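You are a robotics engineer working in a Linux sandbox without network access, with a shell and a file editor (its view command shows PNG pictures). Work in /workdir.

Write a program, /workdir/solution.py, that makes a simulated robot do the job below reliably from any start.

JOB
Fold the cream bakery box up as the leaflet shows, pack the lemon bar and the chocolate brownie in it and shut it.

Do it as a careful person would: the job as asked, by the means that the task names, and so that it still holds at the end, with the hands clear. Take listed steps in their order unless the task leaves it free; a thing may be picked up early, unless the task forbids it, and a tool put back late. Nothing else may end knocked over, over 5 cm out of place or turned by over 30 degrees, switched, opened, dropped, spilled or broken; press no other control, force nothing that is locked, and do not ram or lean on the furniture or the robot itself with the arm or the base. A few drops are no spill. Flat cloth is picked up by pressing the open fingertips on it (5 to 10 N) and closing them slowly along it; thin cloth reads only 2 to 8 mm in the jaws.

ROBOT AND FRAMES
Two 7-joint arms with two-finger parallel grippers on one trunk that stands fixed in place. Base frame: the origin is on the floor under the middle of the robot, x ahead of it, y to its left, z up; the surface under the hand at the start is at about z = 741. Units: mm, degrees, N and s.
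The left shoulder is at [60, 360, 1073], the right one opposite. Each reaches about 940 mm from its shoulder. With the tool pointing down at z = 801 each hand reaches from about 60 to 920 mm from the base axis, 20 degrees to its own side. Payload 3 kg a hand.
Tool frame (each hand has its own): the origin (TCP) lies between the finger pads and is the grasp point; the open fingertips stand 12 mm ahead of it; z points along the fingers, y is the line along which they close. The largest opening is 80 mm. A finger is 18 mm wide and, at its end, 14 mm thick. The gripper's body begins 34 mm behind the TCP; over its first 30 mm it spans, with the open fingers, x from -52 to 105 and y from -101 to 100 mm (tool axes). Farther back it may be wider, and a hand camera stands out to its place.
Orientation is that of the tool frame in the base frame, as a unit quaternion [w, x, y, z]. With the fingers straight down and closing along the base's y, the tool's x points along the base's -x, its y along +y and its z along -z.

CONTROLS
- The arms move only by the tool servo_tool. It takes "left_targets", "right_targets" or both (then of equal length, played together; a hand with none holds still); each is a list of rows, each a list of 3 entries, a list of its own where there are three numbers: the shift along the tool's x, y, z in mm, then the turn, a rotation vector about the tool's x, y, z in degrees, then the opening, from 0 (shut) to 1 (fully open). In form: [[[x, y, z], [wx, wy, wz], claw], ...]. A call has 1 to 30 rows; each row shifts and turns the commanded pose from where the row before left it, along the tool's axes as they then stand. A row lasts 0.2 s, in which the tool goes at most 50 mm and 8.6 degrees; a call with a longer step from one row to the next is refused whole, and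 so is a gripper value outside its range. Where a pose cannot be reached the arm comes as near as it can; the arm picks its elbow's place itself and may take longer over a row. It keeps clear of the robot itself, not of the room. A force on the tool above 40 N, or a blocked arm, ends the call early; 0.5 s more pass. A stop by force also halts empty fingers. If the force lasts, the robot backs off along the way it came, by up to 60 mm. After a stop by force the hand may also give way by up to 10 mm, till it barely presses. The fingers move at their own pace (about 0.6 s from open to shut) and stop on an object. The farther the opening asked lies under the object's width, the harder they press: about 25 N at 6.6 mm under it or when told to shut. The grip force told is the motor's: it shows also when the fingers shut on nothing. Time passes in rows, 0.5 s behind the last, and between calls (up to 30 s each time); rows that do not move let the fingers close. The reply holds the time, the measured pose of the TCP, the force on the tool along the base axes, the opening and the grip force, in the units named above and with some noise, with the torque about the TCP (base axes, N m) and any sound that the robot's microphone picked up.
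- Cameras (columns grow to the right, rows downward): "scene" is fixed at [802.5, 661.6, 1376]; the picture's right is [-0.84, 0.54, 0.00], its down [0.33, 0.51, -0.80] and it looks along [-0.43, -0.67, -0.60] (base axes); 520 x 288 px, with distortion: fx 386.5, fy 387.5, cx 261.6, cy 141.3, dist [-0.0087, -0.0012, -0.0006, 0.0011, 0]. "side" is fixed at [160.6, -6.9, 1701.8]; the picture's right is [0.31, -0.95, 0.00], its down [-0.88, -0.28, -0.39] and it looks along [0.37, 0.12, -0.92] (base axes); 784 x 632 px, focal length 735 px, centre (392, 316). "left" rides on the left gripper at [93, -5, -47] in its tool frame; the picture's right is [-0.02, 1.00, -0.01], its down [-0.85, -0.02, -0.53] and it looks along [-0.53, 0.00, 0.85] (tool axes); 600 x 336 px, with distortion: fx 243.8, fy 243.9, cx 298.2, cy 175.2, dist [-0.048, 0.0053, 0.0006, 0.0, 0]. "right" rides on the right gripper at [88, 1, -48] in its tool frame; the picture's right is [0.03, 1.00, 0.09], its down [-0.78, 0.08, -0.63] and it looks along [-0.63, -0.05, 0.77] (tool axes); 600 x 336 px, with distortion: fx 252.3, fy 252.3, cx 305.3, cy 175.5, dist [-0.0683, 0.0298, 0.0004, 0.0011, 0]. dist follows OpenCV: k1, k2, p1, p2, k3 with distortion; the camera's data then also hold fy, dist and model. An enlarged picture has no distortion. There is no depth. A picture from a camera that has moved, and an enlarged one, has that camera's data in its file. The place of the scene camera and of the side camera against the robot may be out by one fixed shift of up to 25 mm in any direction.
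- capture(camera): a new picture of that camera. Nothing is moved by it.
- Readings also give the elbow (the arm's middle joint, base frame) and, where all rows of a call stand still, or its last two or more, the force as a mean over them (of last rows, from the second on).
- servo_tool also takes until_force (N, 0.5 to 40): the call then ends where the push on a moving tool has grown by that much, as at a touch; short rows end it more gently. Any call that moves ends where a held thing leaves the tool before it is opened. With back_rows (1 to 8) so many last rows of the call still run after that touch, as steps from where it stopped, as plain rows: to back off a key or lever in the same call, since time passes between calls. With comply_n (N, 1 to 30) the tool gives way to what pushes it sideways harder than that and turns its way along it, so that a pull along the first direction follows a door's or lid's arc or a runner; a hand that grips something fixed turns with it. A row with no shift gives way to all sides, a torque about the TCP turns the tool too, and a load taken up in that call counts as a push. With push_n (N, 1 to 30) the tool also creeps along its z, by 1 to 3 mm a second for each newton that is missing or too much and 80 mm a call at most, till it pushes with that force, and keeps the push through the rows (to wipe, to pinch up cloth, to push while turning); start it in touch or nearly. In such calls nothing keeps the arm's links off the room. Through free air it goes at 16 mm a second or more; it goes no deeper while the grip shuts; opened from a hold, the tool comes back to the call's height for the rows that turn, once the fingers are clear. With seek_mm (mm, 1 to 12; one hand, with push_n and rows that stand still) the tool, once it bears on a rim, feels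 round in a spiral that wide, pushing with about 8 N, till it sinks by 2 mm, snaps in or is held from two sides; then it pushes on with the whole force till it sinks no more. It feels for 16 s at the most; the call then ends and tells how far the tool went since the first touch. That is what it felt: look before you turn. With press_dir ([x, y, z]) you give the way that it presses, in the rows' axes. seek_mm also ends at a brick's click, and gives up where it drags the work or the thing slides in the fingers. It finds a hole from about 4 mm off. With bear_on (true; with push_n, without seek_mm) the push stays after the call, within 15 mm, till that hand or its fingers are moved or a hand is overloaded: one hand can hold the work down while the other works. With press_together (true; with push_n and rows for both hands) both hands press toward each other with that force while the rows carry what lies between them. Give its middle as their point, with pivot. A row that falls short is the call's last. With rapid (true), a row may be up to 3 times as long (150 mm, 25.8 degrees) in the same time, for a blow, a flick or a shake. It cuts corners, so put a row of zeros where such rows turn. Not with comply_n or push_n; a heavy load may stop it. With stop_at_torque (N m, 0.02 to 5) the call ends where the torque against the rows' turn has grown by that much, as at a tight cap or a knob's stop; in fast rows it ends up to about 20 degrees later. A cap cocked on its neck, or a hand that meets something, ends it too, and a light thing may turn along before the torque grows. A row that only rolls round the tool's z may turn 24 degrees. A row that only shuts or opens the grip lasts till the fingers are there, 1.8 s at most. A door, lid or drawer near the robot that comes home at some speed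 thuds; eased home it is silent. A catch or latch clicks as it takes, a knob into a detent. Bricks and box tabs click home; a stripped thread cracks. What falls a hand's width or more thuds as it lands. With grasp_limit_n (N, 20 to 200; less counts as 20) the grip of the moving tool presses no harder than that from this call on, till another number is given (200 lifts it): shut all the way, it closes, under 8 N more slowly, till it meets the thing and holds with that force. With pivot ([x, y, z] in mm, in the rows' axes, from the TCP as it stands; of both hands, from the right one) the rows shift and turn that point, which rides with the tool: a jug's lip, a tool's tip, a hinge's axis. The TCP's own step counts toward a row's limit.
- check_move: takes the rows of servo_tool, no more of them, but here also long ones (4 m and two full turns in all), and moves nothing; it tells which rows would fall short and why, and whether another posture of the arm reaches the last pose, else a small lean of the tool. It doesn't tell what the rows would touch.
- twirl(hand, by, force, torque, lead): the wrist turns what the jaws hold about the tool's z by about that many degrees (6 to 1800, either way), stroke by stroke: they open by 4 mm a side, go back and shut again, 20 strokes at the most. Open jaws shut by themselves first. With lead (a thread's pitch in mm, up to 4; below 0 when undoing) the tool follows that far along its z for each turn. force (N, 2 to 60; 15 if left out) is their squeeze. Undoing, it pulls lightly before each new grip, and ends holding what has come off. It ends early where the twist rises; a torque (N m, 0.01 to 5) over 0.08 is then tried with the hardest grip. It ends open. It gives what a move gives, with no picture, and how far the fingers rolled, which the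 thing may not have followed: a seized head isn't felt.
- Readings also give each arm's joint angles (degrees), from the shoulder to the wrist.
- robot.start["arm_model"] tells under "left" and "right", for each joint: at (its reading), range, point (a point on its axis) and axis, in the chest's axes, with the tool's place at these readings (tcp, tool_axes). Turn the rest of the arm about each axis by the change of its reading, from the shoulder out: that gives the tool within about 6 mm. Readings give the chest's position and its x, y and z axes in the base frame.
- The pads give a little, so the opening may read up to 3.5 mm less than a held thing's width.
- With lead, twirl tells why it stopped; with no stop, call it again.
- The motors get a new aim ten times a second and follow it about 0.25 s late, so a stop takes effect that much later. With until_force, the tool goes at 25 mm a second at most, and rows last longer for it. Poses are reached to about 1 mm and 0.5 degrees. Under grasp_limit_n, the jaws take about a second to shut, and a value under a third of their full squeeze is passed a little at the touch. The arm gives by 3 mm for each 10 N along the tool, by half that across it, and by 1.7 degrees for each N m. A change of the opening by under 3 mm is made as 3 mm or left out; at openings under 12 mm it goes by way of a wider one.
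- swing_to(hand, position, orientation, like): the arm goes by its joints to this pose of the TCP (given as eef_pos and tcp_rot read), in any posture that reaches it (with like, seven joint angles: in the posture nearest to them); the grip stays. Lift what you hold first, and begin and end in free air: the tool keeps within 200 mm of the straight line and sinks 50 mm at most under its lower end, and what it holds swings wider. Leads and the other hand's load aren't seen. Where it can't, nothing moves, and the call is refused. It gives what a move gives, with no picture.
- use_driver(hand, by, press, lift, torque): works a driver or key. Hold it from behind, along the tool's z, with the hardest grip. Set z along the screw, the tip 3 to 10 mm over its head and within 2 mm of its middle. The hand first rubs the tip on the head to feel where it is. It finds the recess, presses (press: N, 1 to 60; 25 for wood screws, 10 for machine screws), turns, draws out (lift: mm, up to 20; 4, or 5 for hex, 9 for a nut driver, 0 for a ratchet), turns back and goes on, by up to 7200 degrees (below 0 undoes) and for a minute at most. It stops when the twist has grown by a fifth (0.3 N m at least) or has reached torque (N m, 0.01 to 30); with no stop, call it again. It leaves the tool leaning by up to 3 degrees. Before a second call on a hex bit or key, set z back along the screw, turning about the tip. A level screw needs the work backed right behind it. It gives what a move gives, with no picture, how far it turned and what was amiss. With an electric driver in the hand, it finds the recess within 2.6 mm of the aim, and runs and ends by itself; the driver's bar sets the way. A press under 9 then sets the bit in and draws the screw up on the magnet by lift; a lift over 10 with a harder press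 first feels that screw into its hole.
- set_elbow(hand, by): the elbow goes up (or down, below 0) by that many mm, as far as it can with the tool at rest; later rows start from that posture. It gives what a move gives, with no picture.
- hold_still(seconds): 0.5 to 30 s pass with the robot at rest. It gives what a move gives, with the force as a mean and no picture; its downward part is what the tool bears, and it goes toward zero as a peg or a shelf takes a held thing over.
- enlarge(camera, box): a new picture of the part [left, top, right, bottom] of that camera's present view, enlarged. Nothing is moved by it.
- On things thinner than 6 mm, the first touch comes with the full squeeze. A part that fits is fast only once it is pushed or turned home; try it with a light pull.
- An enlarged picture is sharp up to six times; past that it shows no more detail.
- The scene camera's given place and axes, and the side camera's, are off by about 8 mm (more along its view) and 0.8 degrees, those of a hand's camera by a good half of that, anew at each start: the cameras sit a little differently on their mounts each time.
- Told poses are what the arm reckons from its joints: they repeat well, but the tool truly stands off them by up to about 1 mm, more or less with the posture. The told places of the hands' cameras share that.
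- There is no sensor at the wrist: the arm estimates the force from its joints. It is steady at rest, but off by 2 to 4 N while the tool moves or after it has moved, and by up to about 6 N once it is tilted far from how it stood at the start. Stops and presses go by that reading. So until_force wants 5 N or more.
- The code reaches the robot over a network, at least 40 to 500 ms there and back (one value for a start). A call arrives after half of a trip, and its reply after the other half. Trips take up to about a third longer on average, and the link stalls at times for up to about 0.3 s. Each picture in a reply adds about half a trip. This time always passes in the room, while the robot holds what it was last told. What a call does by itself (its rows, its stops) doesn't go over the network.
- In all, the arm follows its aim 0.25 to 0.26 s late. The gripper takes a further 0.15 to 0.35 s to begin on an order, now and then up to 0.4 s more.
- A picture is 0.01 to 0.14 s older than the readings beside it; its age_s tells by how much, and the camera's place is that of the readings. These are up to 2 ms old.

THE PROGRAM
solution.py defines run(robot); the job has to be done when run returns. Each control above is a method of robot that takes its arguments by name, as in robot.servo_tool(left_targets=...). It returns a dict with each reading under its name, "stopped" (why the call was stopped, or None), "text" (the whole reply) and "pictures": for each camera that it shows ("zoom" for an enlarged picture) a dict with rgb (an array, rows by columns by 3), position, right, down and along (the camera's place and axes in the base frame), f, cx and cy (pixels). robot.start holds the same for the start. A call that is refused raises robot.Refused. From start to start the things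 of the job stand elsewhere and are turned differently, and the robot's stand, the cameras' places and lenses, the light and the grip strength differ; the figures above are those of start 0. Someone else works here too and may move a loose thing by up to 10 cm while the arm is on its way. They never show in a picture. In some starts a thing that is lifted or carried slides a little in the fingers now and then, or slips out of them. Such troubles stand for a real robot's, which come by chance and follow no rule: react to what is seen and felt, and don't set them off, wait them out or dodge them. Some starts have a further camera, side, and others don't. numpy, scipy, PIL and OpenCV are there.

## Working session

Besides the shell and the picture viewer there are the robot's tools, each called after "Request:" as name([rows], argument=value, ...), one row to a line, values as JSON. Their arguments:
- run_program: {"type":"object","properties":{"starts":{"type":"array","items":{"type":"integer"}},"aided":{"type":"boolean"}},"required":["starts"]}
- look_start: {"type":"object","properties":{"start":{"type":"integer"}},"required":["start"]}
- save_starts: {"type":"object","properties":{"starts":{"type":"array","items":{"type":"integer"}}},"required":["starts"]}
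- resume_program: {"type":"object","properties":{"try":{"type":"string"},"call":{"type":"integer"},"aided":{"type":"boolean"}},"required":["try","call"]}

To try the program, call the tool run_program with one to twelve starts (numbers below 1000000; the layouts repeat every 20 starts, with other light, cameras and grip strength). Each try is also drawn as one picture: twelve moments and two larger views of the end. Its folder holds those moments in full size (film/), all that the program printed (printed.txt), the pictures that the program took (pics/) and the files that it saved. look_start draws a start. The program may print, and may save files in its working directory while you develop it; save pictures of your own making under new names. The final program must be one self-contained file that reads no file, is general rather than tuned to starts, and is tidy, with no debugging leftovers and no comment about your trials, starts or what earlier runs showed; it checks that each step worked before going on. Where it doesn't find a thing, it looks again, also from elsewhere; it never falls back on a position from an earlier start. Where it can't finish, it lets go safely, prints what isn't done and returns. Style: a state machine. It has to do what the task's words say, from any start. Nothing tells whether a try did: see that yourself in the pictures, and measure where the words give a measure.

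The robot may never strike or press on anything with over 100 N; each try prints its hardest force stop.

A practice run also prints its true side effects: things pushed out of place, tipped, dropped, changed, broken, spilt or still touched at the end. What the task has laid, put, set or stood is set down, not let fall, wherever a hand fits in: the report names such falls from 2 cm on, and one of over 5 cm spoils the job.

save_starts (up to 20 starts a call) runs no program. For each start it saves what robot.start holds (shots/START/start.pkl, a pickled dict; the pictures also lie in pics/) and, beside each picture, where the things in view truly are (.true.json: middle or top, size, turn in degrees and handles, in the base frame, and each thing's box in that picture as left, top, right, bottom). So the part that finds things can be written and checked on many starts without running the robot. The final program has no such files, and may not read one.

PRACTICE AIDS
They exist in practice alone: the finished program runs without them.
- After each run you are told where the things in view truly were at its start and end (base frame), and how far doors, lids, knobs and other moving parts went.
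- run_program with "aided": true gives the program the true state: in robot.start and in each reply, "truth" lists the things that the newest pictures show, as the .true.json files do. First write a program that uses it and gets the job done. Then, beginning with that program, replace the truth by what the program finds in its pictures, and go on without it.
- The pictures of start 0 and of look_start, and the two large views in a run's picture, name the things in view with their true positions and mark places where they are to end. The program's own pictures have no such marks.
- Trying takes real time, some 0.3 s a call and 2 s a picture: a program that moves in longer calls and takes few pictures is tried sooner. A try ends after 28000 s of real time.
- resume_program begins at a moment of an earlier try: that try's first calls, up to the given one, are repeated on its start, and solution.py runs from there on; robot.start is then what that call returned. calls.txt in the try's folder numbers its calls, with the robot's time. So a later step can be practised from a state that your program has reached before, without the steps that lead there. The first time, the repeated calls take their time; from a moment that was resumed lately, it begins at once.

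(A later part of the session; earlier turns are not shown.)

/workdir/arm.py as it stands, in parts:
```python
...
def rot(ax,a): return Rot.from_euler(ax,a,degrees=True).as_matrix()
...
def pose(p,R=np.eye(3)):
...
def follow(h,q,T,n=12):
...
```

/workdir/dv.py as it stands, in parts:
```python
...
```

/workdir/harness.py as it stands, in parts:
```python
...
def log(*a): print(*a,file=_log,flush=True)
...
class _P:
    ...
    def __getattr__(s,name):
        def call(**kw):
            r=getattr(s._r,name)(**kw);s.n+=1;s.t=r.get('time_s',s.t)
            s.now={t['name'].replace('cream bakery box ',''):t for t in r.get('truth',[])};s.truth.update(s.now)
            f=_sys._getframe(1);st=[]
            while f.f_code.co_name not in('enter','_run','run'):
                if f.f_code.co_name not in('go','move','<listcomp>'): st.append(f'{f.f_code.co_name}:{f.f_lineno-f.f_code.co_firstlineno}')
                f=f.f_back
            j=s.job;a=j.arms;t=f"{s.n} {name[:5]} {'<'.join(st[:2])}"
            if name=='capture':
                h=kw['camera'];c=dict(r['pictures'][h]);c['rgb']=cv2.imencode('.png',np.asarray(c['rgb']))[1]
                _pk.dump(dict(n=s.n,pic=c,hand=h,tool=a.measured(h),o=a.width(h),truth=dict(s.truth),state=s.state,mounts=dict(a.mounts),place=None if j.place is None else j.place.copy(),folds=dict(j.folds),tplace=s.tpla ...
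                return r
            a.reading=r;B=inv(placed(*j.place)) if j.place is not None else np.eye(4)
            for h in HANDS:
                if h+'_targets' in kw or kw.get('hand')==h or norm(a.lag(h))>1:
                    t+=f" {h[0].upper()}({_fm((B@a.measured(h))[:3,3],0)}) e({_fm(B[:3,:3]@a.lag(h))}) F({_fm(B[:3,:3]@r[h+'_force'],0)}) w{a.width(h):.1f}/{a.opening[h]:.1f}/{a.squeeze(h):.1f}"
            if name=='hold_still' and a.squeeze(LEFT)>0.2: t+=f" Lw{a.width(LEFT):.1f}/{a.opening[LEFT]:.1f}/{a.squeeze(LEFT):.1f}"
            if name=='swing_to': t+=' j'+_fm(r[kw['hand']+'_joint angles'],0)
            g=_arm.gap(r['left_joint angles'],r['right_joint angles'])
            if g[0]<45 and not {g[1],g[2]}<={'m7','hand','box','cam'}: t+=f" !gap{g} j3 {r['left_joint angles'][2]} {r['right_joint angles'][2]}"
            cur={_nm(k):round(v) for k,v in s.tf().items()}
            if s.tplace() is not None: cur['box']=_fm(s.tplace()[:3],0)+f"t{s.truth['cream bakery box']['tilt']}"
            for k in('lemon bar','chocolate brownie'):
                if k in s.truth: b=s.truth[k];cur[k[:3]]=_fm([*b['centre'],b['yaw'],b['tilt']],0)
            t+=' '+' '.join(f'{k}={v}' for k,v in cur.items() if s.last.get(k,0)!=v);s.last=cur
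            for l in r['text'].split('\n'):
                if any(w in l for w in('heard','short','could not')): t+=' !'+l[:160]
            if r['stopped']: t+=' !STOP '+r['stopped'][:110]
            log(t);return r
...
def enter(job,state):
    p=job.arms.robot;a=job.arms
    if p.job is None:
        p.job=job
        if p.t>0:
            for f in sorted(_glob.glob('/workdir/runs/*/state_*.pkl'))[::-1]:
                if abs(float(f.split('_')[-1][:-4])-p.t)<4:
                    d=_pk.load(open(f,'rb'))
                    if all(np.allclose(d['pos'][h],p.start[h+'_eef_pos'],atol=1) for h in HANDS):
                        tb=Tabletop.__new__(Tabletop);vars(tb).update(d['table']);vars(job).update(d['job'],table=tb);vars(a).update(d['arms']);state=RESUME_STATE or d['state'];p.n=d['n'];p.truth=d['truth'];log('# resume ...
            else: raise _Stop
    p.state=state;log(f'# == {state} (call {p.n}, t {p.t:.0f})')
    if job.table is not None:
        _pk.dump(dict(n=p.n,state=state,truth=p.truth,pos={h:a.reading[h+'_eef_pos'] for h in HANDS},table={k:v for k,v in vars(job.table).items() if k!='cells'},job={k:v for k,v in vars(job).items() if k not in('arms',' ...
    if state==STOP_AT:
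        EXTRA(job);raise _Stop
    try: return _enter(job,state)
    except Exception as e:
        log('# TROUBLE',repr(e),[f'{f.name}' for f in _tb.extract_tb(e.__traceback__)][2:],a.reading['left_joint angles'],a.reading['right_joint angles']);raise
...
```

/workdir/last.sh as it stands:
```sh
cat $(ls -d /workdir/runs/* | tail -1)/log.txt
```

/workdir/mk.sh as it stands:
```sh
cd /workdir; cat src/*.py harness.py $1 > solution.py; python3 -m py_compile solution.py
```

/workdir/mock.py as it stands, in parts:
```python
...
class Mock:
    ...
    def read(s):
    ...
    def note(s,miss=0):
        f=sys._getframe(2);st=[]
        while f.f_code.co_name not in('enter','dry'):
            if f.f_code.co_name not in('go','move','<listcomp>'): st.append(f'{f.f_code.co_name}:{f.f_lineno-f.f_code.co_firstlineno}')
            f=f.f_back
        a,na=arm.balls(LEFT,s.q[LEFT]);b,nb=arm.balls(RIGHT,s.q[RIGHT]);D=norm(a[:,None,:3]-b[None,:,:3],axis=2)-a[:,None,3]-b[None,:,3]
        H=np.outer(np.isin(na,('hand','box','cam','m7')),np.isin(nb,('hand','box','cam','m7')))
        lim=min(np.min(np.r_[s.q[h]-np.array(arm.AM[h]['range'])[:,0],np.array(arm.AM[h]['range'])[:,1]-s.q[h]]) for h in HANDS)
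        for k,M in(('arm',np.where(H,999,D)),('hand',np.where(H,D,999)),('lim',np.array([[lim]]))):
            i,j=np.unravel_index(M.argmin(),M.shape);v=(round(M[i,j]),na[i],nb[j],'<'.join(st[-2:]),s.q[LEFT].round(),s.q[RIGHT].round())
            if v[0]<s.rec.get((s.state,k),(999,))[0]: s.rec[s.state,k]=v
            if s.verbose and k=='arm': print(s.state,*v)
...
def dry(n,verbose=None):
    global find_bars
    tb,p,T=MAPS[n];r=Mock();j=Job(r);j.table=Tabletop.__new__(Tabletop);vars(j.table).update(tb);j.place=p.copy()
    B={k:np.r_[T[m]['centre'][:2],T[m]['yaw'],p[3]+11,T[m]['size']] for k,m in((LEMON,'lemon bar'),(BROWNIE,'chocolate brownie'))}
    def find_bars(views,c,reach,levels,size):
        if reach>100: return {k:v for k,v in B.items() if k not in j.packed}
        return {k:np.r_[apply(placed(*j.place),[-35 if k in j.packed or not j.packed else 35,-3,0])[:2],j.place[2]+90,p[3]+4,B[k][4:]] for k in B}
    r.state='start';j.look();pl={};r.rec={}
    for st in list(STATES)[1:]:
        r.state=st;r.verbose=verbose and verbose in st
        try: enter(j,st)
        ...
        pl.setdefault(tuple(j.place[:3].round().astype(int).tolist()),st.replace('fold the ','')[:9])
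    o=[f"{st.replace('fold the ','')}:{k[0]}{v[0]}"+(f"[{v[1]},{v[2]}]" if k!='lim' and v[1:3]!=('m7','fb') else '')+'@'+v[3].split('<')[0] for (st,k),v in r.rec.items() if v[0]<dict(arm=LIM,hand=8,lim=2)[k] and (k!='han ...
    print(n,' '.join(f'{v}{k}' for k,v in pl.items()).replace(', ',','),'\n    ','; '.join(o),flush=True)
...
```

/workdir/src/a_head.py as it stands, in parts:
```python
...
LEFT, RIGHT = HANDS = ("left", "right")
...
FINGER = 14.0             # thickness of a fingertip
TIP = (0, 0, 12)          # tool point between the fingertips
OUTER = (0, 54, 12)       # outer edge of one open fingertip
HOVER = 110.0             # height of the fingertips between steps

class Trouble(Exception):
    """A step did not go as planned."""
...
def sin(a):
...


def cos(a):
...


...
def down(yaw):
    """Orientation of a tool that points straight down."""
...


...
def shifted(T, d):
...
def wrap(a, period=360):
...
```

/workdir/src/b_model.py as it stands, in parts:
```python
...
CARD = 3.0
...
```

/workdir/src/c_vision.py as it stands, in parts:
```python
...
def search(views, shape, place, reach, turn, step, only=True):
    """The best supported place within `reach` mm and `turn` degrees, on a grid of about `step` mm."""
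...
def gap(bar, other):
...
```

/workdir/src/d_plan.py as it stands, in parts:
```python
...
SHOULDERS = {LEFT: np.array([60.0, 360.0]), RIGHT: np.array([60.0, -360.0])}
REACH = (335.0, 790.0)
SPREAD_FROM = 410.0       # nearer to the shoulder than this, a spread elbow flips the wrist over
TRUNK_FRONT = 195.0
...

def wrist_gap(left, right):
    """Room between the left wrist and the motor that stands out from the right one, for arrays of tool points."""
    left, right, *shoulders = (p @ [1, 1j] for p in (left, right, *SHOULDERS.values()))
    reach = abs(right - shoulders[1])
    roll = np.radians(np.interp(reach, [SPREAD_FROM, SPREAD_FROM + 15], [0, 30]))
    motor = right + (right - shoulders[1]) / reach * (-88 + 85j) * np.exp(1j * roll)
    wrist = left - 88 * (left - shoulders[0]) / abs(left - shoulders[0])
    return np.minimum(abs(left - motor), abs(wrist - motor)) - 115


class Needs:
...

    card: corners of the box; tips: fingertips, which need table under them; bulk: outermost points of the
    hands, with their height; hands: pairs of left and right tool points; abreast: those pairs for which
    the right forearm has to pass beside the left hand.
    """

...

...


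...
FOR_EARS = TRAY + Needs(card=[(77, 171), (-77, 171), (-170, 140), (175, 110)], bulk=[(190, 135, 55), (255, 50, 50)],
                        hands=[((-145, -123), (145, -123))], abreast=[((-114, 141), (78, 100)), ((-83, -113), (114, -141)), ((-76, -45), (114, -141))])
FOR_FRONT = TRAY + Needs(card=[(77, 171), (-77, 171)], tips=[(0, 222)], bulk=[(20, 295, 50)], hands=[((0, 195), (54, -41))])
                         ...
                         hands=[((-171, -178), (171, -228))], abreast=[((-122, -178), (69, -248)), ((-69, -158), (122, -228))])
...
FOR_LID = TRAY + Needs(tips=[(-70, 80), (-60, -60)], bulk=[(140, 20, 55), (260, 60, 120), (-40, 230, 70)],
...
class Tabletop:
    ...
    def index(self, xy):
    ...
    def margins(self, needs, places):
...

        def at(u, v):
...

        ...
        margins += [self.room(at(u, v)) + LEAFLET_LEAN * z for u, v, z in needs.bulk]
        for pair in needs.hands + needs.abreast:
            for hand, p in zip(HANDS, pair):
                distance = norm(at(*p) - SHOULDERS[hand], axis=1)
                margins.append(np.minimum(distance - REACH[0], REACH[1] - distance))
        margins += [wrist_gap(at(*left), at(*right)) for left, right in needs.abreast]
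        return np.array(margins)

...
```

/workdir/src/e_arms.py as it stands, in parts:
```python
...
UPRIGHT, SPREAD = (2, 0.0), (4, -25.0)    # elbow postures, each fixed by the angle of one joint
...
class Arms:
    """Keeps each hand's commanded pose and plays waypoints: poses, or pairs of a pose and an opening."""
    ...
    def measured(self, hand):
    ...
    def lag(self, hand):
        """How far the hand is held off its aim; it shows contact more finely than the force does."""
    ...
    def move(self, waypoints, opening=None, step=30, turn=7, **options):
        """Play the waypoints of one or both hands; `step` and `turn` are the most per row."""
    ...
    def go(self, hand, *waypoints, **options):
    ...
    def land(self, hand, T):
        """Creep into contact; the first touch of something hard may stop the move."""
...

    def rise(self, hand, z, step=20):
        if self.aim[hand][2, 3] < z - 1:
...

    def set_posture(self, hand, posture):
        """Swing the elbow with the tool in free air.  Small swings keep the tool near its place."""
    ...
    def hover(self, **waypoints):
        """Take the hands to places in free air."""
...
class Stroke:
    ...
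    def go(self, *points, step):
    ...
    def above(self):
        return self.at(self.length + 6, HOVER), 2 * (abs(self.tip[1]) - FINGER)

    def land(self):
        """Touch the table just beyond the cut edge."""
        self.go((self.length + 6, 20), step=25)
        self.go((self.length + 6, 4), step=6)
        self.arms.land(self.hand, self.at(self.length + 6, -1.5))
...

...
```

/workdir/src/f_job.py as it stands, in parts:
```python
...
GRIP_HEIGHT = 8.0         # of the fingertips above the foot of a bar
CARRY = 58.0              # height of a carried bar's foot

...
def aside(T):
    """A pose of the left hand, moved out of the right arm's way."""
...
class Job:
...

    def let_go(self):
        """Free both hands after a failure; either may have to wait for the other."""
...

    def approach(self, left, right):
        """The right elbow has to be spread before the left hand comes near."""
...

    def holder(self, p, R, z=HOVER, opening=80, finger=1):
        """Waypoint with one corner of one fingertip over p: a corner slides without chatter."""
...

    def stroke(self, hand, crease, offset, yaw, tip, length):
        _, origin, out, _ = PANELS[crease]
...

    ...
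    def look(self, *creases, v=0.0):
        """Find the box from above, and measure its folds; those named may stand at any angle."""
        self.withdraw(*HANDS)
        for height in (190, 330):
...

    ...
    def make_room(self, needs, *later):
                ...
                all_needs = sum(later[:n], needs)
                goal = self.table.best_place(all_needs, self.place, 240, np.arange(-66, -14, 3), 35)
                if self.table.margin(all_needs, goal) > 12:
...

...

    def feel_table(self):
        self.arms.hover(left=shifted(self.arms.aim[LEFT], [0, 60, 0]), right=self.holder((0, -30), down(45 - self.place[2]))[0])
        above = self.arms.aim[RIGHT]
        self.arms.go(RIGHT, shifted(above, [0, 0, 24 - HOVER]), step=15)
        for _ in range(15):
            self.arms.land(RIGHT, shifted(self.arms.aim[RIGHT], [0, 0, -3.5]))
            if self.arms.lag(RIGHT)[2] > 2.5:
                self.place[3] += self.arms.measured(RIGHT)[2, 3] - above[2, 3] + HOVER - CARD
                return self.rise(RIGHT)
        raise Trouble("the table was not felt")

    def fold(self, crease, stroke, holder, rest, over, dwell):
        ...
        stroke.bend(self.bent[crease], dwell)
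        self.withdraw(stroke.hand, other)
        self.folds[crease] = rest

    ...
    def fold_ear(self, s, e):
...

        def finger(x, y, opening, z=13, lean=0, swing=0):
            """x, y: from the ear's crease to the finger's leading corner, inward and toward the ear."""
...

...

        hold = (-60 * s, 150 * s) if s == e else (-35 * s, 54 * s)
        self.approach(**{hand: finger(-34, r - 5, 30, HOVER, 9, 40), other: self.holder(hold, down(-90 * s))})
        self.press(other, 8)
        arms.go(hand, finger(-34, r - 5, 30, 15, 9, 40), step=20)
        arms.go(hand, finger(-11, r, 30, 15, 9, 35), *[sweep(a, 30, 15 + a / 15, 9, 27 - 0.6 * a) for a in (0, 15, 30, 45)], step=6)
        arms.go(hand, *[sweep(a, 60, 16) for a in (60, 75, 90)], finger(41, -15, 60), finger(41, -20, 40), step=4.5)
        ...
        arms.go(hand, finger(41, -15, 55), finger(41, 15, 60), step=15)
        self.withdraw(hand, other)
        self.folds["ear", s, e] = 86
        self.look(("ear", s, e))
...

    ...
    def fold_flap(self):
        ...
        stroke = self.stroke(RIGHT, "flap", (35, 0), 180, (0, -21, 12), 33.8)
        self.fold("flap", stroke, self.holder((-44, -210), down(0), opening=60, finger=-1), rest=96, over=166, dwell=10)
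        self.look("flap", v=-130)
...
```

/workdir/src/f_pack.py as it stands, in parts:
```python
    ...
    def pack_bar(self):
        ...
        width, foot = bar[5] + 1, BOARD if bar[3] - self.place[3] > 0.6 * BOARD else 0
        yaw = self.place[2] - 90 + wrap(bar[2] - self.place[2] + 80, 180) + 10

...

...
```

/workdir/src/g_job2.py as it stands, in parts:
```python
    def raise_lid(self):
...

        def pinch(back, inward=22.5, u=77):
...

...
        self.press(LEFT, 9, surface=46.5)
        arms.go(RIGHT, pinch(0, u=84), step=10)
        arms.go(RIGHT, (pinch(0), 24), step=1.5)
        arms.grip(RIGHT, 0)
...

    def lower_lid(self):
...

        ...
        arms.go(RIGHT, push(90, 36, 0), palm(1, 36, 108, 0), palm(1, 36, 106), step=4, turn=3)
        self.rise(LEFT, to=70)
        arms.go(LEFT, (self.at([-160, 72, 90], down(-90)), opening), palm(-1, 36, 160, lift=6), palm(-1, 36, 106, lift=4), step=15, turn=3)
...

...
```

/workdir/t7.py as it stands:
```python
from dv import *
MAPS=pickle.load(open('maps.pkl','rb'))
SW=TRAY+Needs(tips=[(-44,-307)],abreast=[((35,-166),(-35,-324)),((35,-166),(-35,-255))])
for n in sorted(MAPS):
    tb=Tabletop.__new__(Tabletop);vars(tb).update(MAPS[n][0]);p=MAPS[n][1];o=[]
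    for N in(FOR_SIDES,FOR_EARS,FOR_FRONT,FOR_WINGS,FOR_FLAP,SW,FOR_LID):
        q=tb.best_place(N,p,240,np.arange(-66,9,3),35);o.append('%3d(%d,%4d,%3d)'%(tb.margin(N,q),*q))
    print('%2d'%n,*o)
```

```bash
cd /workdir && cat > x2.py <<'E'
def run(robot):
    a=Arms(robot);out=[];z=900
    a.go(LEFT,pose([400,150,z],down(-120)))
    for p,P in(([470,-300],UPRIGHT),([560,-220],UPRIGHT),([560,-220],SPREAD),([520,-300],SPREAD)):
        a.go(LEFT,pose([380,50,z],down(-120)));a.go(RIGHT,pose([*p,z],down(60)));a.set_posture(RIGHT,P);a.go(RIGHT,pose([*p,820],down(60)))
        for d,dz in((80,0),(110,0),(140,0),(160,0),(110,60),(140,60),(110,-40),(140,-40)):
            e=np.array([cos(d),sin(d),0]);T=pose(np.r_[p,820+dz]+290*e,down(-120))
            try: a.go(LEFT,T)
            except Trouble: log('short',p,P,d);continue
            a.set_posture(LEFT,UPRIGHT)
            r=robot.check_move(left_targets=[[(-6*e@T[:3,:3]).tolist(),[0,0,0],1]]*30)['text']
            m=re.search(r'row (\d+)',r);k=int(m[1]) if m else 30
            ql,qr=a.reading['left_joint angles'],a.reading['right_joint angles']
            q=_arm.follow(LEFT,ql,shifted(T,-6*k*e-[0,0,1073]));out.append((q,qr,bool(m)))
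            log(p,qr[4],d,dz,'dist',290-6*k,_arm.gap(q,qr),r[r.find('('):][:50] if m else 'free')
    _pk.dump(out,open('cal.pkl','wb'))
E
./mk.sh x2.py
```

```text
(no output)
```

Request:
run_program(starts=[4], aided=true)

```text
start 4: the program ran to its end; ended at 124 s after 82 calls; force stops 0; side effects: none; picture: runs/059_start4/film.png
truly, at the start (base frame, mm): cream bakery box middle [657.0, -197.0, 734.0], turned -168.0 degrees; lemon bar middle [627.0, 179.0, 756.0], turned -96.0 degrees; cream bakery box inside top [658.0, -199.0, 735.0], turned -168.0 degrees; chocolate brownie middle [561.0, 142.0, 756.0], turned 98.0 degrees; serving board middle [591.0, 163.0, 737.0], turned -49.0 degrees; cream bakery box right back ear middle [577.0, -314.0, 734.0], turned to 0.0 degrees (shut 90.0, open 0.0); cream bakery box right side middle [556.0, -219.0, 734.0], turned to 0.0 degrees (shut 90.0, open 0.0); cream bakery box back wall middle [678.0, -293.0, 734.0], turned to -0.0 degrees (shut 90.0, open 0.0); cream bakery box right lid wing middle [607.0, -406.0, 734.0], turned to 0.0 degrees (shut 90.0, open 0.0); cream bakery box inner wall middle [626.0, -53.0, 734.0], turned to 0.0 degrees (shut 90.0, open 0.0); cream bakery box right front ear middle [535.0, -121.0, 734.0], turned to -0.0 degrees (shut 90.0, open 0.0); cream bakery box wall top middle [631.0, -77.0, 734.0], turned to -0.0 degrees (shut 90.0, open 0.0); cream bakery box lid middle [698.0, -384.0, 734.0], turned to 0.0 degrees (shut 90.0, open 0.0); cream bakery box front wall middle [636.0, -101.0, 734.0], turned to -0.0 degrees (shut 90.0, open 0.0); cream bakery box left back ear middle [778.0, -270.0, 734.0], turned to 0.0 degrees (shut 90.0, open 0.0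); cream bakery box left side middle [758.0, -175.0, 734.0], turned to 0.0 degrees (shut 90.0, open 0.0)
truly, at the end (base frame, mm): cream bakery box middle [657.0, -197.0, 734.0], turned -168.0 degrees; lemon bar middle [627.0, 179.0, 756.0], turned -96.0 degrees; cream bakery box inside top [658.0, -199.0, 735.0], turned -168.0 degrees; chocolate brownie middle [561.0, 142.0, 756.0], turned 98.0 degrees; cream bakery box right back ear middle [577.0, -314.0, 734.0], turned to 0.0 degrees (shut 90.0, open 0.0); cream bakery box right side middle [556.0, -219.0, 734.0], turned to 0.0 degrees (shut 90.0, open 0.0); cream bakery box right lid wing middle [607.0, -406.0, 734.0], turned to 0.0 degrees (shut 90.0, open 0.0); cream bakery box back wall middle [678.0, -293.0, 734.0], turned to -0.0 degrees (shut 90.0, open 0.0); cream bakery box right front ear middle [535.0, -121.0, 734.0], turned to -0.0 degrees (shut 90.0, open 0.0); cream bakery box lid middle [698.0, -384.0, 734.0], turned to 0.0 degrees (shut 90.0, open 0.0); cream bakery box front wall middle [636.0, -101.0, 734.0], turned to -0.0 degrees (shut 90.0, open 0.0); cream bakery box wall top middle [631.0, -77.0, 734.0], turned to -0.0 degrees (shut 90.0, open 0.0); cream bakery box lid flap middle [717.0, -470.0, 734.0], turned to 0.0 degrees (shut 90.0, open 0.0); cream bakery box left back ear middle [778.0, -270.0, 734.0], turned to 0.0 degrees (shut 90.0, open 0.0); cream bakery box left side middle [758.0, -175.0, 734.0], turned to 0.0 degrees (shut 90.0, open 0.0); cream bakery box inner wall middle [626.0, -53.0, 734.0], turned to 0.0 degrees (shut 90.0, open 0.0)
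truly, parts that move: cream bakery box right back ear turns from 90 (shut) to 0 (open) degrees: 0 at the start, 0 to 0 on the way, 0 at the end; cream bakery box right side turns from 90 (shut) to 0 (open) degrees: 0 at the start, 0 to 0 on the way, 0 at the end; cream bakery box back wall turns from 90 (shut) to 0 (open) degrees: -0 at the start, -0 to -0 on the way, -0 at the end; cream bakery box right lid wing turns from 90 (shut) to 0 (open) degrees: 0 at the start, 0 to 0 on the way, 0 at the end; cream bakery box inner wall turns from 90 (shut) to 0 (open) degrees: 0 at the start, 0 to 0 on the way, 0 at the end; cream bakery box right front ear turns from 90 (shut) to 0 (open) degrees: -0 at the start, -0 to -0 on the way, -0 at the end; cream bakery box wall top turns from 90 (shut) to 0 (open) degrees: -0 at the start, -0 to -0 on the way, -0 at the end; cream bakery box lid turns from 90 (shut) to 0 (open) degrees: 0 at the start, 0 to 0 on the way, 0 at the end
```

```bash
cd /workdir && ./last.sh
```

```text
[470, -300] -0.6 80 0 dist 110 (14, 'm7', 'm7') free
[470, -300] -0.5 110 0 dist 164 (1, 'm7', 'fb') (row 21: the arm would meet the other arm; short b
[470, -300] -0.5 140 0 dist 206 (-8, 'm7', 'fb') (row 14: the arm would meet the other arm; short b
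[470, -300] -0.5 160 0 dist 206 (-11, 'm7', 'fb') (row 14: the arm would meet the other arm; short b
[470, -300] -0.5 110 60 dist 164 (2, 'm7', 'fb') (row 21: the arm would meet the other arm; short b
[470, -300] -0.5 140 60 dist 254 (26, 'hand', 'fb') (row 6: the arm would meet the other arm; short by
[470, -300] -0.6 110 -40 dist 164 (1, 'm7', 'fb') (row 21: the arm would meet the other arm; short b
[470, -300] -0.6 140 -40 dist 206 (-8, 'm7', 'fb') (row 14: the arm would meet the other arm; short b
[560, -220] -2.7 80 0 dist 110 (14, 'm7', 'm7') free
[560, -220] -2.7 110 0 dist 134 (3, 'm7', 'fb') (row 26: the arm would meet the other arm; short b
[560, -220] -2.7 140 0 dist 200 (-7, 'm7', 'fb') (row 15: the arm would meet the other arm; short b
[560, -220] -2.7 160 0 dist 218 (-6, 'm7', 'fb') (row 12: the arm would meet the other arm; short b
[560, -220] -2.7 110 60 dist 134 (3, 'm7', 'fb') (row 26: the arm would meet the other arm; short b
[560, -220] -2.7 140 60 dist 242 (27, 'hand', 'fb') (row 8: the arm would meet the other arm; short by
[560, -220] -2.7 110 -40 dist 134 (3, 'm7', 'fb') (row 26: the arm would meet the other arm; short b
[560, -220] -2.7 140 -40 dist 194 (-12, 'm7', 'fb') (row 16: the arm would meet the other arm; short b
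[560, -220] -37.9 80 0 dist 110 (14, 'm7', 'm7') free
[560, -220] -37.8 110 0 dist 110 (14, 'm7', 'm7') free
[560, -220] -37.8 140 0 dist 146 (-3, 'm7', 'fb') (row 24: the arm would meet the other arm; short b
[560, -220] -37.8 160 0 dist 194 (-7, 'm7', 'fb') (row 16: the arm would meet the other arm; short b
[560, -220] -37.8 110 60 dist 116 (-3, 'hand', 'm7') (row 29: the arm would meet the other arm; short b
[560, -220] -37.8 140 60 dist 164 (8, 'm7', 'fb') (row 21: the arm would meet the other arm; short b
[560, -220] -37.9 110 -40 dist 110 (-2, 'm7', 'hand') free
[560, -220] -37.8 140 -40 dist 140 (-6, 'm7', 'fb') (row 25: the arm would meet the other arm; short b
[520, -300] -43.2 80 0 dist 110 (13, 'm7', 'm7') free
[520, -300] -43.2 110 0 dist 110 (13, 'm7', 'm7') free
[520, -300] -43.2 140 0 dist 164 (-1, 'm7', 'fb') (row 21: the arm would meet the other arm; short b
[520, -300] -43.2 160 0 dist 200 (-7, 'm7', 'fb') (row 15: the arm would meet the other arm; short b
[520, -300] -43.2 110 60 dist 116 (-4, 'hand', 'm7') (row 29: the arm would meet the other arm; short b
[520, -300] -43.2 140 60 dist 188 (17, 'm7', 'fb') (row 17: the arm would meet the other arm; short b
[520, -300] -43.2 110 -40 dist 110 (-2, 'm7', 'hand') free
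[520, -300] -43.2 140 -40 dist 158 (-5, 'm7', 'fb') (row 22: the arm would meet the other arm; short b
```

```bash
cd /workdir
python3 - <<'E'
p='/workdir/src/f_job.py';s=open(p).read()
a=s.index('    def rise(self');b=s.index('    def let_go')
s=s[:a]+'''    def raised(self, T):
        return shifted(T, [0, 0, max(0, self.place[3] + HOVER + TIP[2] - T[2, 3])])

    def approach(self, **waypoints):
        """Bring both hands down to their work.  They fit side by side only level, and with the right elbow spread."""
        arms, (left, right) = self.arms, ((self.raised(waypoints[hand][0]), waypoints[hand][1]) for hand in HANDS)
        arms.move({LEFT: [(aside(left[0]), left[1])], RIGHT: [right]})
        arms.set_posture(RIGHT, SPREAD if norm(right[0][:2, 3] - SHOULDERS[RIGHT]) > SPREAD_FROM else UPRIGHT)
        arms.set_posture(LEFT, UPRIGHT)
        arms.hover(left=left, right=right)
        arms.move({hand: [waypoint] for hand, waypoint in waypoints.items()}, step=15)

    def withdraw(self):
        """The way back from `approach`."""
        left, right = (self.raised(self.arms.aim[hand]) for hand in HANDS)
        if min(T[2, 3] for T in self.arms.aim.values()) < self.place[3] + HOVER:
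            self.arms.move({LEFT: [left, aside(left)], RIGHT: [right, right]}, step=20)

'''+s[b:]
a=s.index('    def approach(self, left, right)');b=s.index('    def stroke(')
s=s[:a]+'''    def holder(self, p, R, surface=CARD, opening=80, finger=1):
        """Waypoint with one corner of one fingertip just over p: a corner slides without chatter."""
        corner = (9, finger * (opening / 2 + FINGER), TIP[2])
        return self.at([*p, surface + POISE], R @ rot("x", 4 * finger) @ rot("y", -4), corner), opening

    def press(self, hand, depth):
        """Let a poised holder lean on the card."""
        self.arms.land(hand, shifted(self.arms.aim[hand], [0, 0, -POISE - depth]))

'''+s[b:]
s=s.replace('self.withdraw(*HANDS)','self.withdraw()').replace('        self.withdraw(stroke.hand, other)\n','').replace('        self.withdraw(hand, other)\n','')
s=s.replace('CARRY = 58.0 ','POISE = 6.0               # height of a finger that is about to press\nCARRY = 58.0 ')
a=s.index('    def feel_table');b=s.index('        raise Trouble("the table was not felt")')
s=s[:a]+'''    def feel_table(self):
        arms, start = self.arms, self.holder((0, -30), down(45 - self.place[2]), CARD + 15)[0]
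        arms.hover(left=aside(arms.aim[LEFT]), right=self.raised(start))
        arms.go(RIGHT, start, step=15)
        for _ in range(15):
            arms.land(RIGHT, shifted(arms.aim[RIGHT], [0, 0, -3.5]))
            if arms.lag(RIGHT)[2] > 2.5:
                self.place[3] += (arms.measured(RIGHT) - start)[2, 3] + POISE + 15
                return arms.go(RIGHT, self.raised(start))
'''+s[b:]
s=s.replace('finger(-34, r - 5, 30, HOVER, 9, 40), other','finger(-34, r - 5, 30, 15, 9, 40), other').replace('        arms.go(hand, finger(-34, r - 5, 30, 15, 9, 40), step=20)\n','')
s=s.replace('''        self.rise(RIGHT)
        arms.go(RIGHT, self.at([130, -110, HOVER], down(90)))''','''        arms.go(RIGHT, self.raised(arms.aim[RIGHT]), self.at([130, -90, HOVER], down(90)), step=20)''')
open(p,'w').write(s)
p='/workdir/src/e_arms.py';s=open(p).read()
s=s.replace('return self.at(self.length + 6, HOVER), 2','return self.at(self.length + 6, 15), 2').replace('        self.go((self.length + 6, 20), step=25)\n','')
open(p,'w').write(s)
p='/workdir/src/g_job2.py';s=open(p).read()
s=s.replace('''        self.approach(right=(pinch(0, HOVER, 84), 56), left=self.holder((-55, 81), down(-90)))
        self.press(LEFT, 9, surface=46.5)
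        arms.go(RIGHT, pinch(0, u=84), step=10)
''','''        self.approach(left=self.holder((-48, 81), rot("y", -10) @ down(-90), surface=48), right=(pinch(0, u=84), 56))
        self.press(LEFT, 9)
''').replace('self.rise(LEFT, to=70)','arms.rise(LEFT, self.place[3] + 82)')
open(p,'w').write(s)
p='/workdir/src/d_plan.py';s=open(p).read()
s=s.replace('abs(wrist - motor)) - 115','abs(wrist - motor)) - 100').replace('[0, 30]','[0, 25]')
open(p,'w').write(s)
p='/workdir/mock.py';s=open(p).read()
s=s.replace("        lim=min(","        D=D-25*np.outer(np.isin(na,('hand','box','cam')),~np.isin(nb,('hand','box','cam','m7')))\n        lim=min(").replace('LIM=25','LIM=18')
open(p,'w').write(s)
E
python3 mock.py 2>&1 | tail -40
```

```text
1 near side(529,-76,-42) near wing(565,-16,-30) 
     near back ear:h4[hand,hand]@look:2; flap:a-33@fold:11
2 near side(479,-36,-36) near wing(557,78,-21) pack the (545,60,-51) 
     near back ear:h3[hand,hand]@look:2
3 near side(464,-166,-36) far front(500,-166,-66) lock the (488,-166,-42) near wing(560,-70,-33) flap(566,-64,-27) pack the (458,-154,-27) 
     near back ear:h4[hand,hand]@look:2; flap:a-50@fold:11; raise the lid:a10@raise_lid:12
4 near side(657,-180,-36) far front(657,-162,-51) lock the (633,-150,-30) near wing(723,-18,-66) flap(699,-30,-36) pack the (633,-72,-57) 
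     near back ear:h3[hand,hand]@look:2
7 near side(419,-73,-13) far front(425,-43,-27) near wing(527,11,-30) pack the (521,17,-63) 
     near back ear:h3[hand,hand]@look:2; flap:a-31@fold:11; pack the first bar:l-25@pack_bar:20; raise the lid:l-78@raise_lid:12; lower the lid:l-334@look:5
5 near side(441,-196,-34) far front(375,-298,-15) near wing(555,-124,-51) flap(567,-118,-24) pack the (441,-232,-27) 
     far front ear:a14@look:2; near front ear:a-22[m7,w]@fold_ear:19; near back ear:a-3@look:2; near back ear:h3[hand,hand]@look:2; lock the front wall:a-45@fold_front:20; near wing:a-23@make_room:11; flap:a-3@look:2; pack the first bar:a-14@make_room:11; raise the lid:a17@raise_lid:12
8 near side(527,-173,-51) near wing(629,-95,-42) 
     near back ear:h3[hand,hand]@look:2; flap:a-19@fold:11
11 near side(467,-257,-39) far front(371,-299,-15) lock the (401,-329,-15) near wing(545,-143,-27) flap(551,-143,-21) pack the (449,-251,-30) 
     far front ear:a14@look:2; near front ear:a-20[m7,w]@fold_ear:19; near back ear:a-6[m7,up]@approach:7; near back ear:h4[hand,hand]@look:2; lock the front wall:a-36@fold_front:20; near wing:a-27@make_room:11; far wing:a4@look:2; flap:a-15@look:2; pack the first bar:a-1@make_room:11; raise the lid:a14@raise_lid:12
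12 near side(541,-128,-21) far front(505,-134,-45) near wing(607,-122,-36) 
     near back ear:h4[hand,hand]@look:2; flap:a-40@fold:11
13 near side(462,-102,-33) near wing(528,-30,-27) flap(534,-18,-21) pack the (534,-138,-42) 
     near back ear:a16@look:2; near back ear:h4[hand,hand]@look:2; flap:a-56@fold:11
14 near side(514,-219,-48) near wing(640,-189,-51) pack the (526,-189,-45) 
     near back ear:h4[hand,hand]@look:2; flap:a-19@fold:11; raise the lid:a14@raise_lid:12
18 near side(533,-195,-51) near wing(635,-105,-42) 
     near back ear:h4[hand,hand]@look:2; flap:a-22@fold:11
15 near side(462,-110,-33) near wing(528,-26,-27) flap(534,-20,-21) pack the (528,-62,-39) 
     near back ear:h4[hand,hand]@look:2; flap:a-54@fold:11; raise the lid:a17@raise_lid:12
19 near side(464,-113,-33) near wing(596,-137,-33) 
     near back ear:a16@look:2; near back ear:h4[hand,hand]@look:2; far wing:a17@look:2; flap:a-50@fold:11
```

```bash
cd /workdir && sed -i 's/^HOVER = 110.0  /HOVER = 65.0   /' src/a_head.py && sed -i 's/^SPREAD_FROM = 410.0/SPREAD_FROM = 380.0/; s/((-83, -113), (114, -141)), ((-76, -45), (114, -141))\]/((-90, -99), (124, -171))]/' src/d_plan.py && python3 - <<'E'
p='/workdir/src/f_job.py';s=open(p).read()
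s=s.replace("hold = (-60 * s, 150 * s) if s == e else (-35 * s, 54 * s)","hold = {(1, 1): (-60, 150), (-1, -1): (70, -180)}.get((s, e), (-35 * s, 54 * s))")
open(p,'w').write(s)
E
python3 -c "
exec(open('mock.py').read().split('if __name__')[0]);dry(13,'flap')" | cut -c15- | awk 'NR%2==0' | tail -32
```

```text
91 m7 fb fold:5<fold_flap:3 [ 44.  22.   1. 113.  -1.  45. -75.] [  7.   6.  -5. 137.   1.  38. -57.]
94 m7 fb fold:5<fold_flap:3 [ 47.  24.  -1. 113.  -1.  42. -61.] [  5.   5.  -5. 141.   1.  35. -73.]
96 m7 fb fold:5<fold_flap:3 [ 51.  26.  -3. 112.  -0.  40. -46.] [  3.   4.  -5. 145.   1.  32. -88.]
97 m7 fb fold:5<fold_flap:3 [ 55.  28.  -5. 112.   1.  38. -31.] [   1.    3.   -5.  149.    1.   29. -104.]
99 m7 fb fold:5<fold_flap:3 [ 59.  30.  -8. 111.   2.  36. -17.] [  -1.    3.   -6.  152.    0.   26. -120.]
99 m7 fb fold:5<fold_flap:3 [ 63.  33. -11. 109.   3.  36.  -2.] [  -3.    4.   -7.  156.   -1.   23. -135.]
95 hand fb fold:5<fold_flap:3 [ 67.  36. -13. 108.   5.  35.  12.] [  -5.    4.   -7.  159.   -2.   19. -151.]
94 hand fb fold:5<fold_flap:3 [ 54.  36.  -0. 106.  -9.  36.  28.] [  -7.    5.   -8.  160.   -2.   17. -159.]
44 m7 fb fold:5<fold_flap:3 [57. 44.  1. 93. -9. 42. 31.] [  -7.    5.   -8.  160.   -2.   17. -159.]
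-4 m7 fb fold:5<fold_flap:3 [59. 53.  1. 75. -8. 50. 32.] [  -7.    5.   -8.  160.   -2.   17. -159.]
-6 m7 fb fold:5<fold_flap:3 [59. 56.  1. 75. -8. 48. 32.] [  -7.   10.   -7.  159.   -1.   13. -160.]
-8 m7 fb fold:5<fold_flap:3 [60. 59.  1. 73. -8. 47. 32.] [  -8.   16.   -5.  158.    1.    8. -161.]
-8 m7 fb fold:6<fold_flap:3 [60. 59.  1. 73. -8. 47. 32.] [  -9.   20.   -5.  157.    1.    6. -161.]
-16 m7 fb fold:9<fold_flap:3 [60. 60.  1. 72. -8. 46. 32.] [  -7.   20.   -4.  156.    2.    6. -160.]
-22 m7 fb fold:9<fold_flap:3 [60. 60.  1. 72. -8. 46. 32.] [  -6.   20.   -4.  156.    2.    6. -159.]
-34 m7 fb fold:9<fold_flap:3 [60. 60.  1. 72. -8. 46. 32.] [  -3.   16.   -5.  156.    2.   10. -157.]
-24 m7 fb fold:9<fold_flap:3 [60. 60.  1. 72. -8. 46. 32.] [  -6.   20.   -5.  156.    2.    7. -159.]
-40 m7 fb fold:11<fold_flap:3 [60. 60.  1. 72. -8. 46. 32.] [  -2.   16.   -6.  155.    2.   11. -156.]
-62 m7 fb fold:11<fold_flap:3 [60. 60.  1. 72. -8. 46. 32.] [   2.   20.   -4.  151.    3.   11. -151.]
-37 m7 fb fold:11<fold_flap:3 [60. 60.  1. 72. -8. 46. 32.] [  -2.   15.   -6.  156.    2.   12. -156.]
-34 m7 fb look:2<fold_flap:4 [59. 56.  1. 74. -8. 48. 32.] [  -1.   11.   -7.  157.    0.   15. -156.]
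-31 m7 fb look:2<fold_flap:4 [59. 53.  1. 75. -8. 50. 32.] [  -1.    7.   -8.  157.   -1.   18. -155.]
33 m7 fb look:2<fold_flap:4 [56. 41.  0. 98. -9. 40. 30.] [  -1.    7.   -8.  157.   -1.   18. -155.]
71 m7 fb look:5<fold_flap:4 [ 53.  35.   2. 107. -10.  36.  22.] [   0.    6.   -9.  157.   -0.   20. -148.]
72 m7 fb look:5<fold_flap:4 [ 49.  33.   5. 108. -11.  37.   8.] [   2.    4.  -10.  155.    0.   23. -135.]
73 m7 fb look:5<fold_flap:4 [ 46.  32.   8. 108. -12.  39.  -5.] [   3.    3.  -10.  153.    0.   26. -121.]
75 m7 fb look:5<fold_flap:4 [ 42.  30.  12. 108. -13.  40. -19.] [   4.    2.  -11.  151.    1.   29. -107.]
76 m7 fb look:5<fold_flap:4 [ 39.  29.  15. 108. -13.  42. -33.] [  4.   1. -11. 149.   1.  31. -93.]
76 m7 fb look:5<fold_flap:4 [ 36.  28.  18. 108. -13.  45. -47.] [  5.   1. -11. 146.   0.  34. -78.]
76 m7 fb look:5<fold_flap:4 [ 33.  27.  21. 107. -13.  48. -61.] [  5.   0. -10. 144.   0.  36. -64.]
75 m7 fb look:5<fold_flap:4 [ 30.  26.  24. 106. -13.  50. -75.] [  5.  -0. -10. 141.   0.  39. -50.]
@fold:11
```

```bash
cd /workdir && grep -n "HOVER =" src/a_head.py && grep -n "SPREAD_FROM =\|^FOR_" -A1 src/d_plan.py | cut -c1-170 && sed -i 's/abreast=\[((-35, -166), (35, -324)), ((-35, -166), (35, -255))\]/hands=[((-35, -166), (35, -255))], abreast=[((-35, -235), (35, -324))]/' src/d_plan.py && python3 t7.py
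```

```text
21:HOVER = 65.0              # height of the fingertips between steps
5:SPREAD_FROM = 380.0       # nearer to the shoulder than this, a spread elbow flips the wrist over
6-TRUNK_FRONT = 195.0
--
43:FOR_SIDES = BLANK + Needs(tips=[(-140, 30), (150, -30)], bulk=[(285, -15, 50)],
44-                          hands=[((-185, 35), (185, -35))], abreast=[((-102, 35), (69, -35)), ((-69, 35), (102, -35))])
45:FOR_EARS = TRAY + Needs(card=[(77, 171), (-77, 171), (-170, 140), (175, 110)], bulk=[(190, 135, 55), (255, 50, 50)],
46-                        hands=[((-145, -123), (145, -123))], abreast=[((-114, 141), (78, 100)), ((-90, -99), (124, -171))])
47:FOR_FRONT = TRAY + Needs(card=[(77, 171), (-77, 171)], tips=[(0, 222)], bulk=[(20, 295, 50)], hands=[((0, 195), (54, -41))])
48:FOR_WINGS = TRAY + Needs(tips=[(-122, -187), (135, -230)], bulk=[(271, -210, 50)],
49-                         hands=[((-171, -178), (171, -228))], abreast=[((-122, -178), (69, -248)), ((-69, -158), (122, -228))])
50:FOR_FLAP = TRAY + Needs(tips=[(26, -307)], abreast=[((-35, -166), (35, -324)), ((-35, -166), (35, -255))])
51:FOR_LID = TRAY + Needs(tips=[(-70, 80), (-60, -60)], bulk=[(140, 20, 55), (260, 60, 120), (-40, 230, 70)],
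52-                       hands=[((35, 0), (77, -215)), ((-190, 60), (205, 40))], abreast=[((-104, 90), (104, 40))])
 1  37(553, -46,-27)  37(517, -46,-21)  35(607, -34,-18)  35(601, -16,-30)  35(601, -10,-30)  34(601, -16,-18)  36(571, -16,-33)
 2  37(491, -24,-24)  37(449, -18,-15)  35(491, -18,  6)  34(557,  78,-21)  35(545,  42,-24)  41(545,   0,  6)  35(467, -24, -6)
 3  37(464,-165,-36)  28(434,-153,-27)  37(518,-165,-15)  36(554, -75,-36)  18(572, -51,-27)  35(452, -87,  6)  36(452,-159,-21)
 4  35(657,-180,-36)  35(651,-192,-36)  37(645,-216,  6)  33(723, -18,-66)  36(693, -60,-36)  20(747,  41,-42)  37(633, -72,-57)
 5  28(476,-273,-45)  16(428,-213,-30)  36(458,-219,-33)  18(542,-135,-36)   1(572,-117,-27)  24(428,-117,  6)  33(386,-117, -9)
 7  37(467,-151,-36)  34(413, -67,-18)  35(425, -85,-18)  35(515, -31,-30)  35(551,  41,-24)  35(437, -73,  6)  42(419, -73,-12)
 8  35(605,-173,-36)  35(611,-185,-36)  36(605,-179,-21)  35(665,-107,-39)  34(659,-101,-39)  36(521, -53, -6)  35(605,-107,-36)
11  28(467,-256,-39)  17(455,-280,-39)  37(437,-274,-21)  10(533,-154,-33)  -8(557,-130,-24)  14(431,-130,  3)  31(449,-250,-30)
12  34(511,-152,-30)  37(517,-158,-33)  35(511,-152,-24)  35(625,-152,-48)  20(643,-146,-42)  37(517, -62, -9)  35(541,-134,-24)
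13  37(462,-114,-30)  35(426, -84,-21)  35(504,-114,-21)  32(522, -36,-30)  15(540, -12,-21)  35(498, -72, -6)  35(462,-126,-27)
14  35(550,-195,-66)  37(538,-231,-45)  37(532,-261,-36)  36(640,-189,-51)  28(646,-129,-42)  34(442, -75,  6)  35(526,-189,-45)
15  36(449,-110,-24)  36(443,-116,-27)  36(473,-110,-18)  34(527, -56,-33)  16(539,  -8,-21)  35(455, -80,  3)  35(449,-122,-15)
18  35(635,-213,-39)  36(617,-219,-39)  35(659,-207, -6)  35(665,-165,-45)  36(677,-135,-48)  36(473, -75,  3)  36(593,-123,-33)
19  35(470,-142,-30)  35(470,-142,-30)  35(470,-148,-12)  35(578,-100,-39)  20(560, -16,-24)  35(452, -88,  6)  35(464,-136,-18)
```

```bash
cd /workdir && python3 - <<'E'
p='/workdir/src/f_job.py';s=open(p).read()
s=s.replace("self.holder((-44, -210), down(0), opening=60, finger=-1)","self.holder((-44, -200), down(0), finger=-1)")
s=s.replace("surface=CARD, opening=80, finger=1):","surface=CARD, finger=1):").replace("corner = (9, finger * (opening / 2 + FINGER), TIP[2])","corner = (9, finger * OUTER[1], TIP[2])").replace('@ rot("y", -4), corner), opening','@ rot("y", -4), corner), 80')
s=s.replace("np.arange(-66, -14, 3), 35)","np.arange(-60, -17, 3), 28)")
open(p,'w').write(s)
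p='/workdir/src/d_plan.py';s=open(p).read()
s=s.replace("hands=[((-35, -166), (35, -255))], abreast=[((-35, -235), (35, -324))])","abreast=[((-45, -161), (35, -324), (35, -255))])")
s=s.replace('''        for pair in needs.hands + needs.abreast:
''','''        for pair in needs.hands + needs.abreast:
''')
s=s.replace("margins += [wrist_gap(at(*left), at(*right)) for left, right in needs.abreast]","margins += [wrist_gap(at(*left), at(*rights[0]), at(*rights[-1])) for left, *rights in needs.abreast]")
s=s.replace('''def wrist_gap(left, right):
    """Room between the left wrist and the motor that stands out from the right one, for arrays of tool points."""
    left, right, *shoulders = (p @ [1, 1j] for p in (left, right, *SHOULDERS.values()))
    reach = abs(right - shoulders[1])
    roll = np.radians(np.interp(reach, [SPREAD_FROM, SPREAD_FROM + 15], [0, 25]))
    motor = right + (right - shoulders[1]) / reach * (-88 + 85j) * np.exp(1j * roll)
''','''def wrist_gap(left, arrival, right):
    """Room between the left wrist and the motor that stands out from the right one, for arrays of tool points.

    The right elbow is spread, if it can be, where that hand arrives.
    """
    left, arrival, right, *shoulders = (p @ [1, 1j] for p in (left, arrival, right, *SHOULDERS.values()))
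    roll = np.radians(np.interp(abs(arrival - shoulders[1]), [SPREAD_FROM, SPREAD_FROM + 15], [0, 25]))
    motor = right + (right - shoulders[1]) / abs(right - shoulders[1]) * (-88 + 85j) * np.exp(1j * roll)
''').replace("abreast: those pairs for which\n    the right forearm has to pass beside the left hand.","abreast: those pairs for which\n    the right forearm has to pass beside the left hand, with the point that the right hand moves on to, if any.")
s=s.replace("abreast=[((-104, 90), (104, 40))]","abreast=[((-125, 90), (90, 46))]")
open(p,'w').write(s)
p='/workdir/src/f_pack.py';s=open(p).read()
s=s.replace("yaw = self.place[2] - 90 + wrap(bar[2] - self.place[2] + 80, 180) + 10","yaw = wrap(bar[2] + 110, 180) - 110")
open(p,'w').write(s)
E
sed -i "s/dict(arm=LIM,hand=8,lim=2)/dict(arm=LIM,hand=0,lim=2)/" mock.py; python3 mock.py 2>&1 | tail -40
```

```text
1 near side(523,-40,-21) flap(541,-22,-21) 
     far wing:a17@look:2
2 near side(479,-60,-27) near wing(569,-24,-27) pack the (545,-24,-39) 
     
3 near side(440,-160,-30) near wing(548,-106,-36) flap(560,-58,-24) pack the (554,-154,-51) 
     flap:a16@fold:11
4 near side(603,-198,-33) near wing(723,-108,-36) pack the (645,-72,-51) 
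     flap:a14@fold:11
7 near side(419,-73,-13) near wing(503,-31,-27) flap(509,35,-18) 
     
5 near side(441,-196,-34) near wing(543,-136,-36) flap(567,-124,-27) pack the (441,-220,-21) 
     flap:a12@fold:11
8 near side(611,-185,-33) near wing(623,-95,-39) 
     
11 near side(455,-281,-39) near wing(533,-155,-33) flap(545,-149,-24) pack the (449,-245,-30) 
     near back ear:a12@look:2; far wing:a14@look:2; flap:a-2@fold:11; raise the lid:a14@raise_lid:12
12 near side(541,-128,-21) far front(511,-134,-27) near wing(613,-122,-36) 
     
13 near side(444,-114,-30) near wing(516,-54,-30) flap(522,-12,-18) pack the (480,-30,-39) 
     lower the lid:l-4@lower_lid:20
14 near side(514,-237,-36) near wing(628,-219,-48) flap(634,-177,-42) pack the (532,-189,-42) 
     
15 near side(444,-110,-24) near wing(516,-56,-30) flap(552,-98,-24) 
     flap:a8@fold:11
18 near side(611,-189,-33) near wing(635,-105,-42) 
     
19 near side(458,-143,-27) near wing(596,-137,-33) 
     
```

```bash
cd /workdir && sed -i 's/((-190, 60), (205, 40))/((-235, 70), (205, 40))/' src/d_plan.py && python3 - <<'E'
p='/workdir/harness.py';s=open(p).read()
s=s.replace("log('# resumed',f);break","log('# resumed',f);return state")
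s=s.replace("if g[0]<45 and","if g[0]<14 and")
open(p,'w').write(s)
E
./mk.sh
```

```text
(no output)
```

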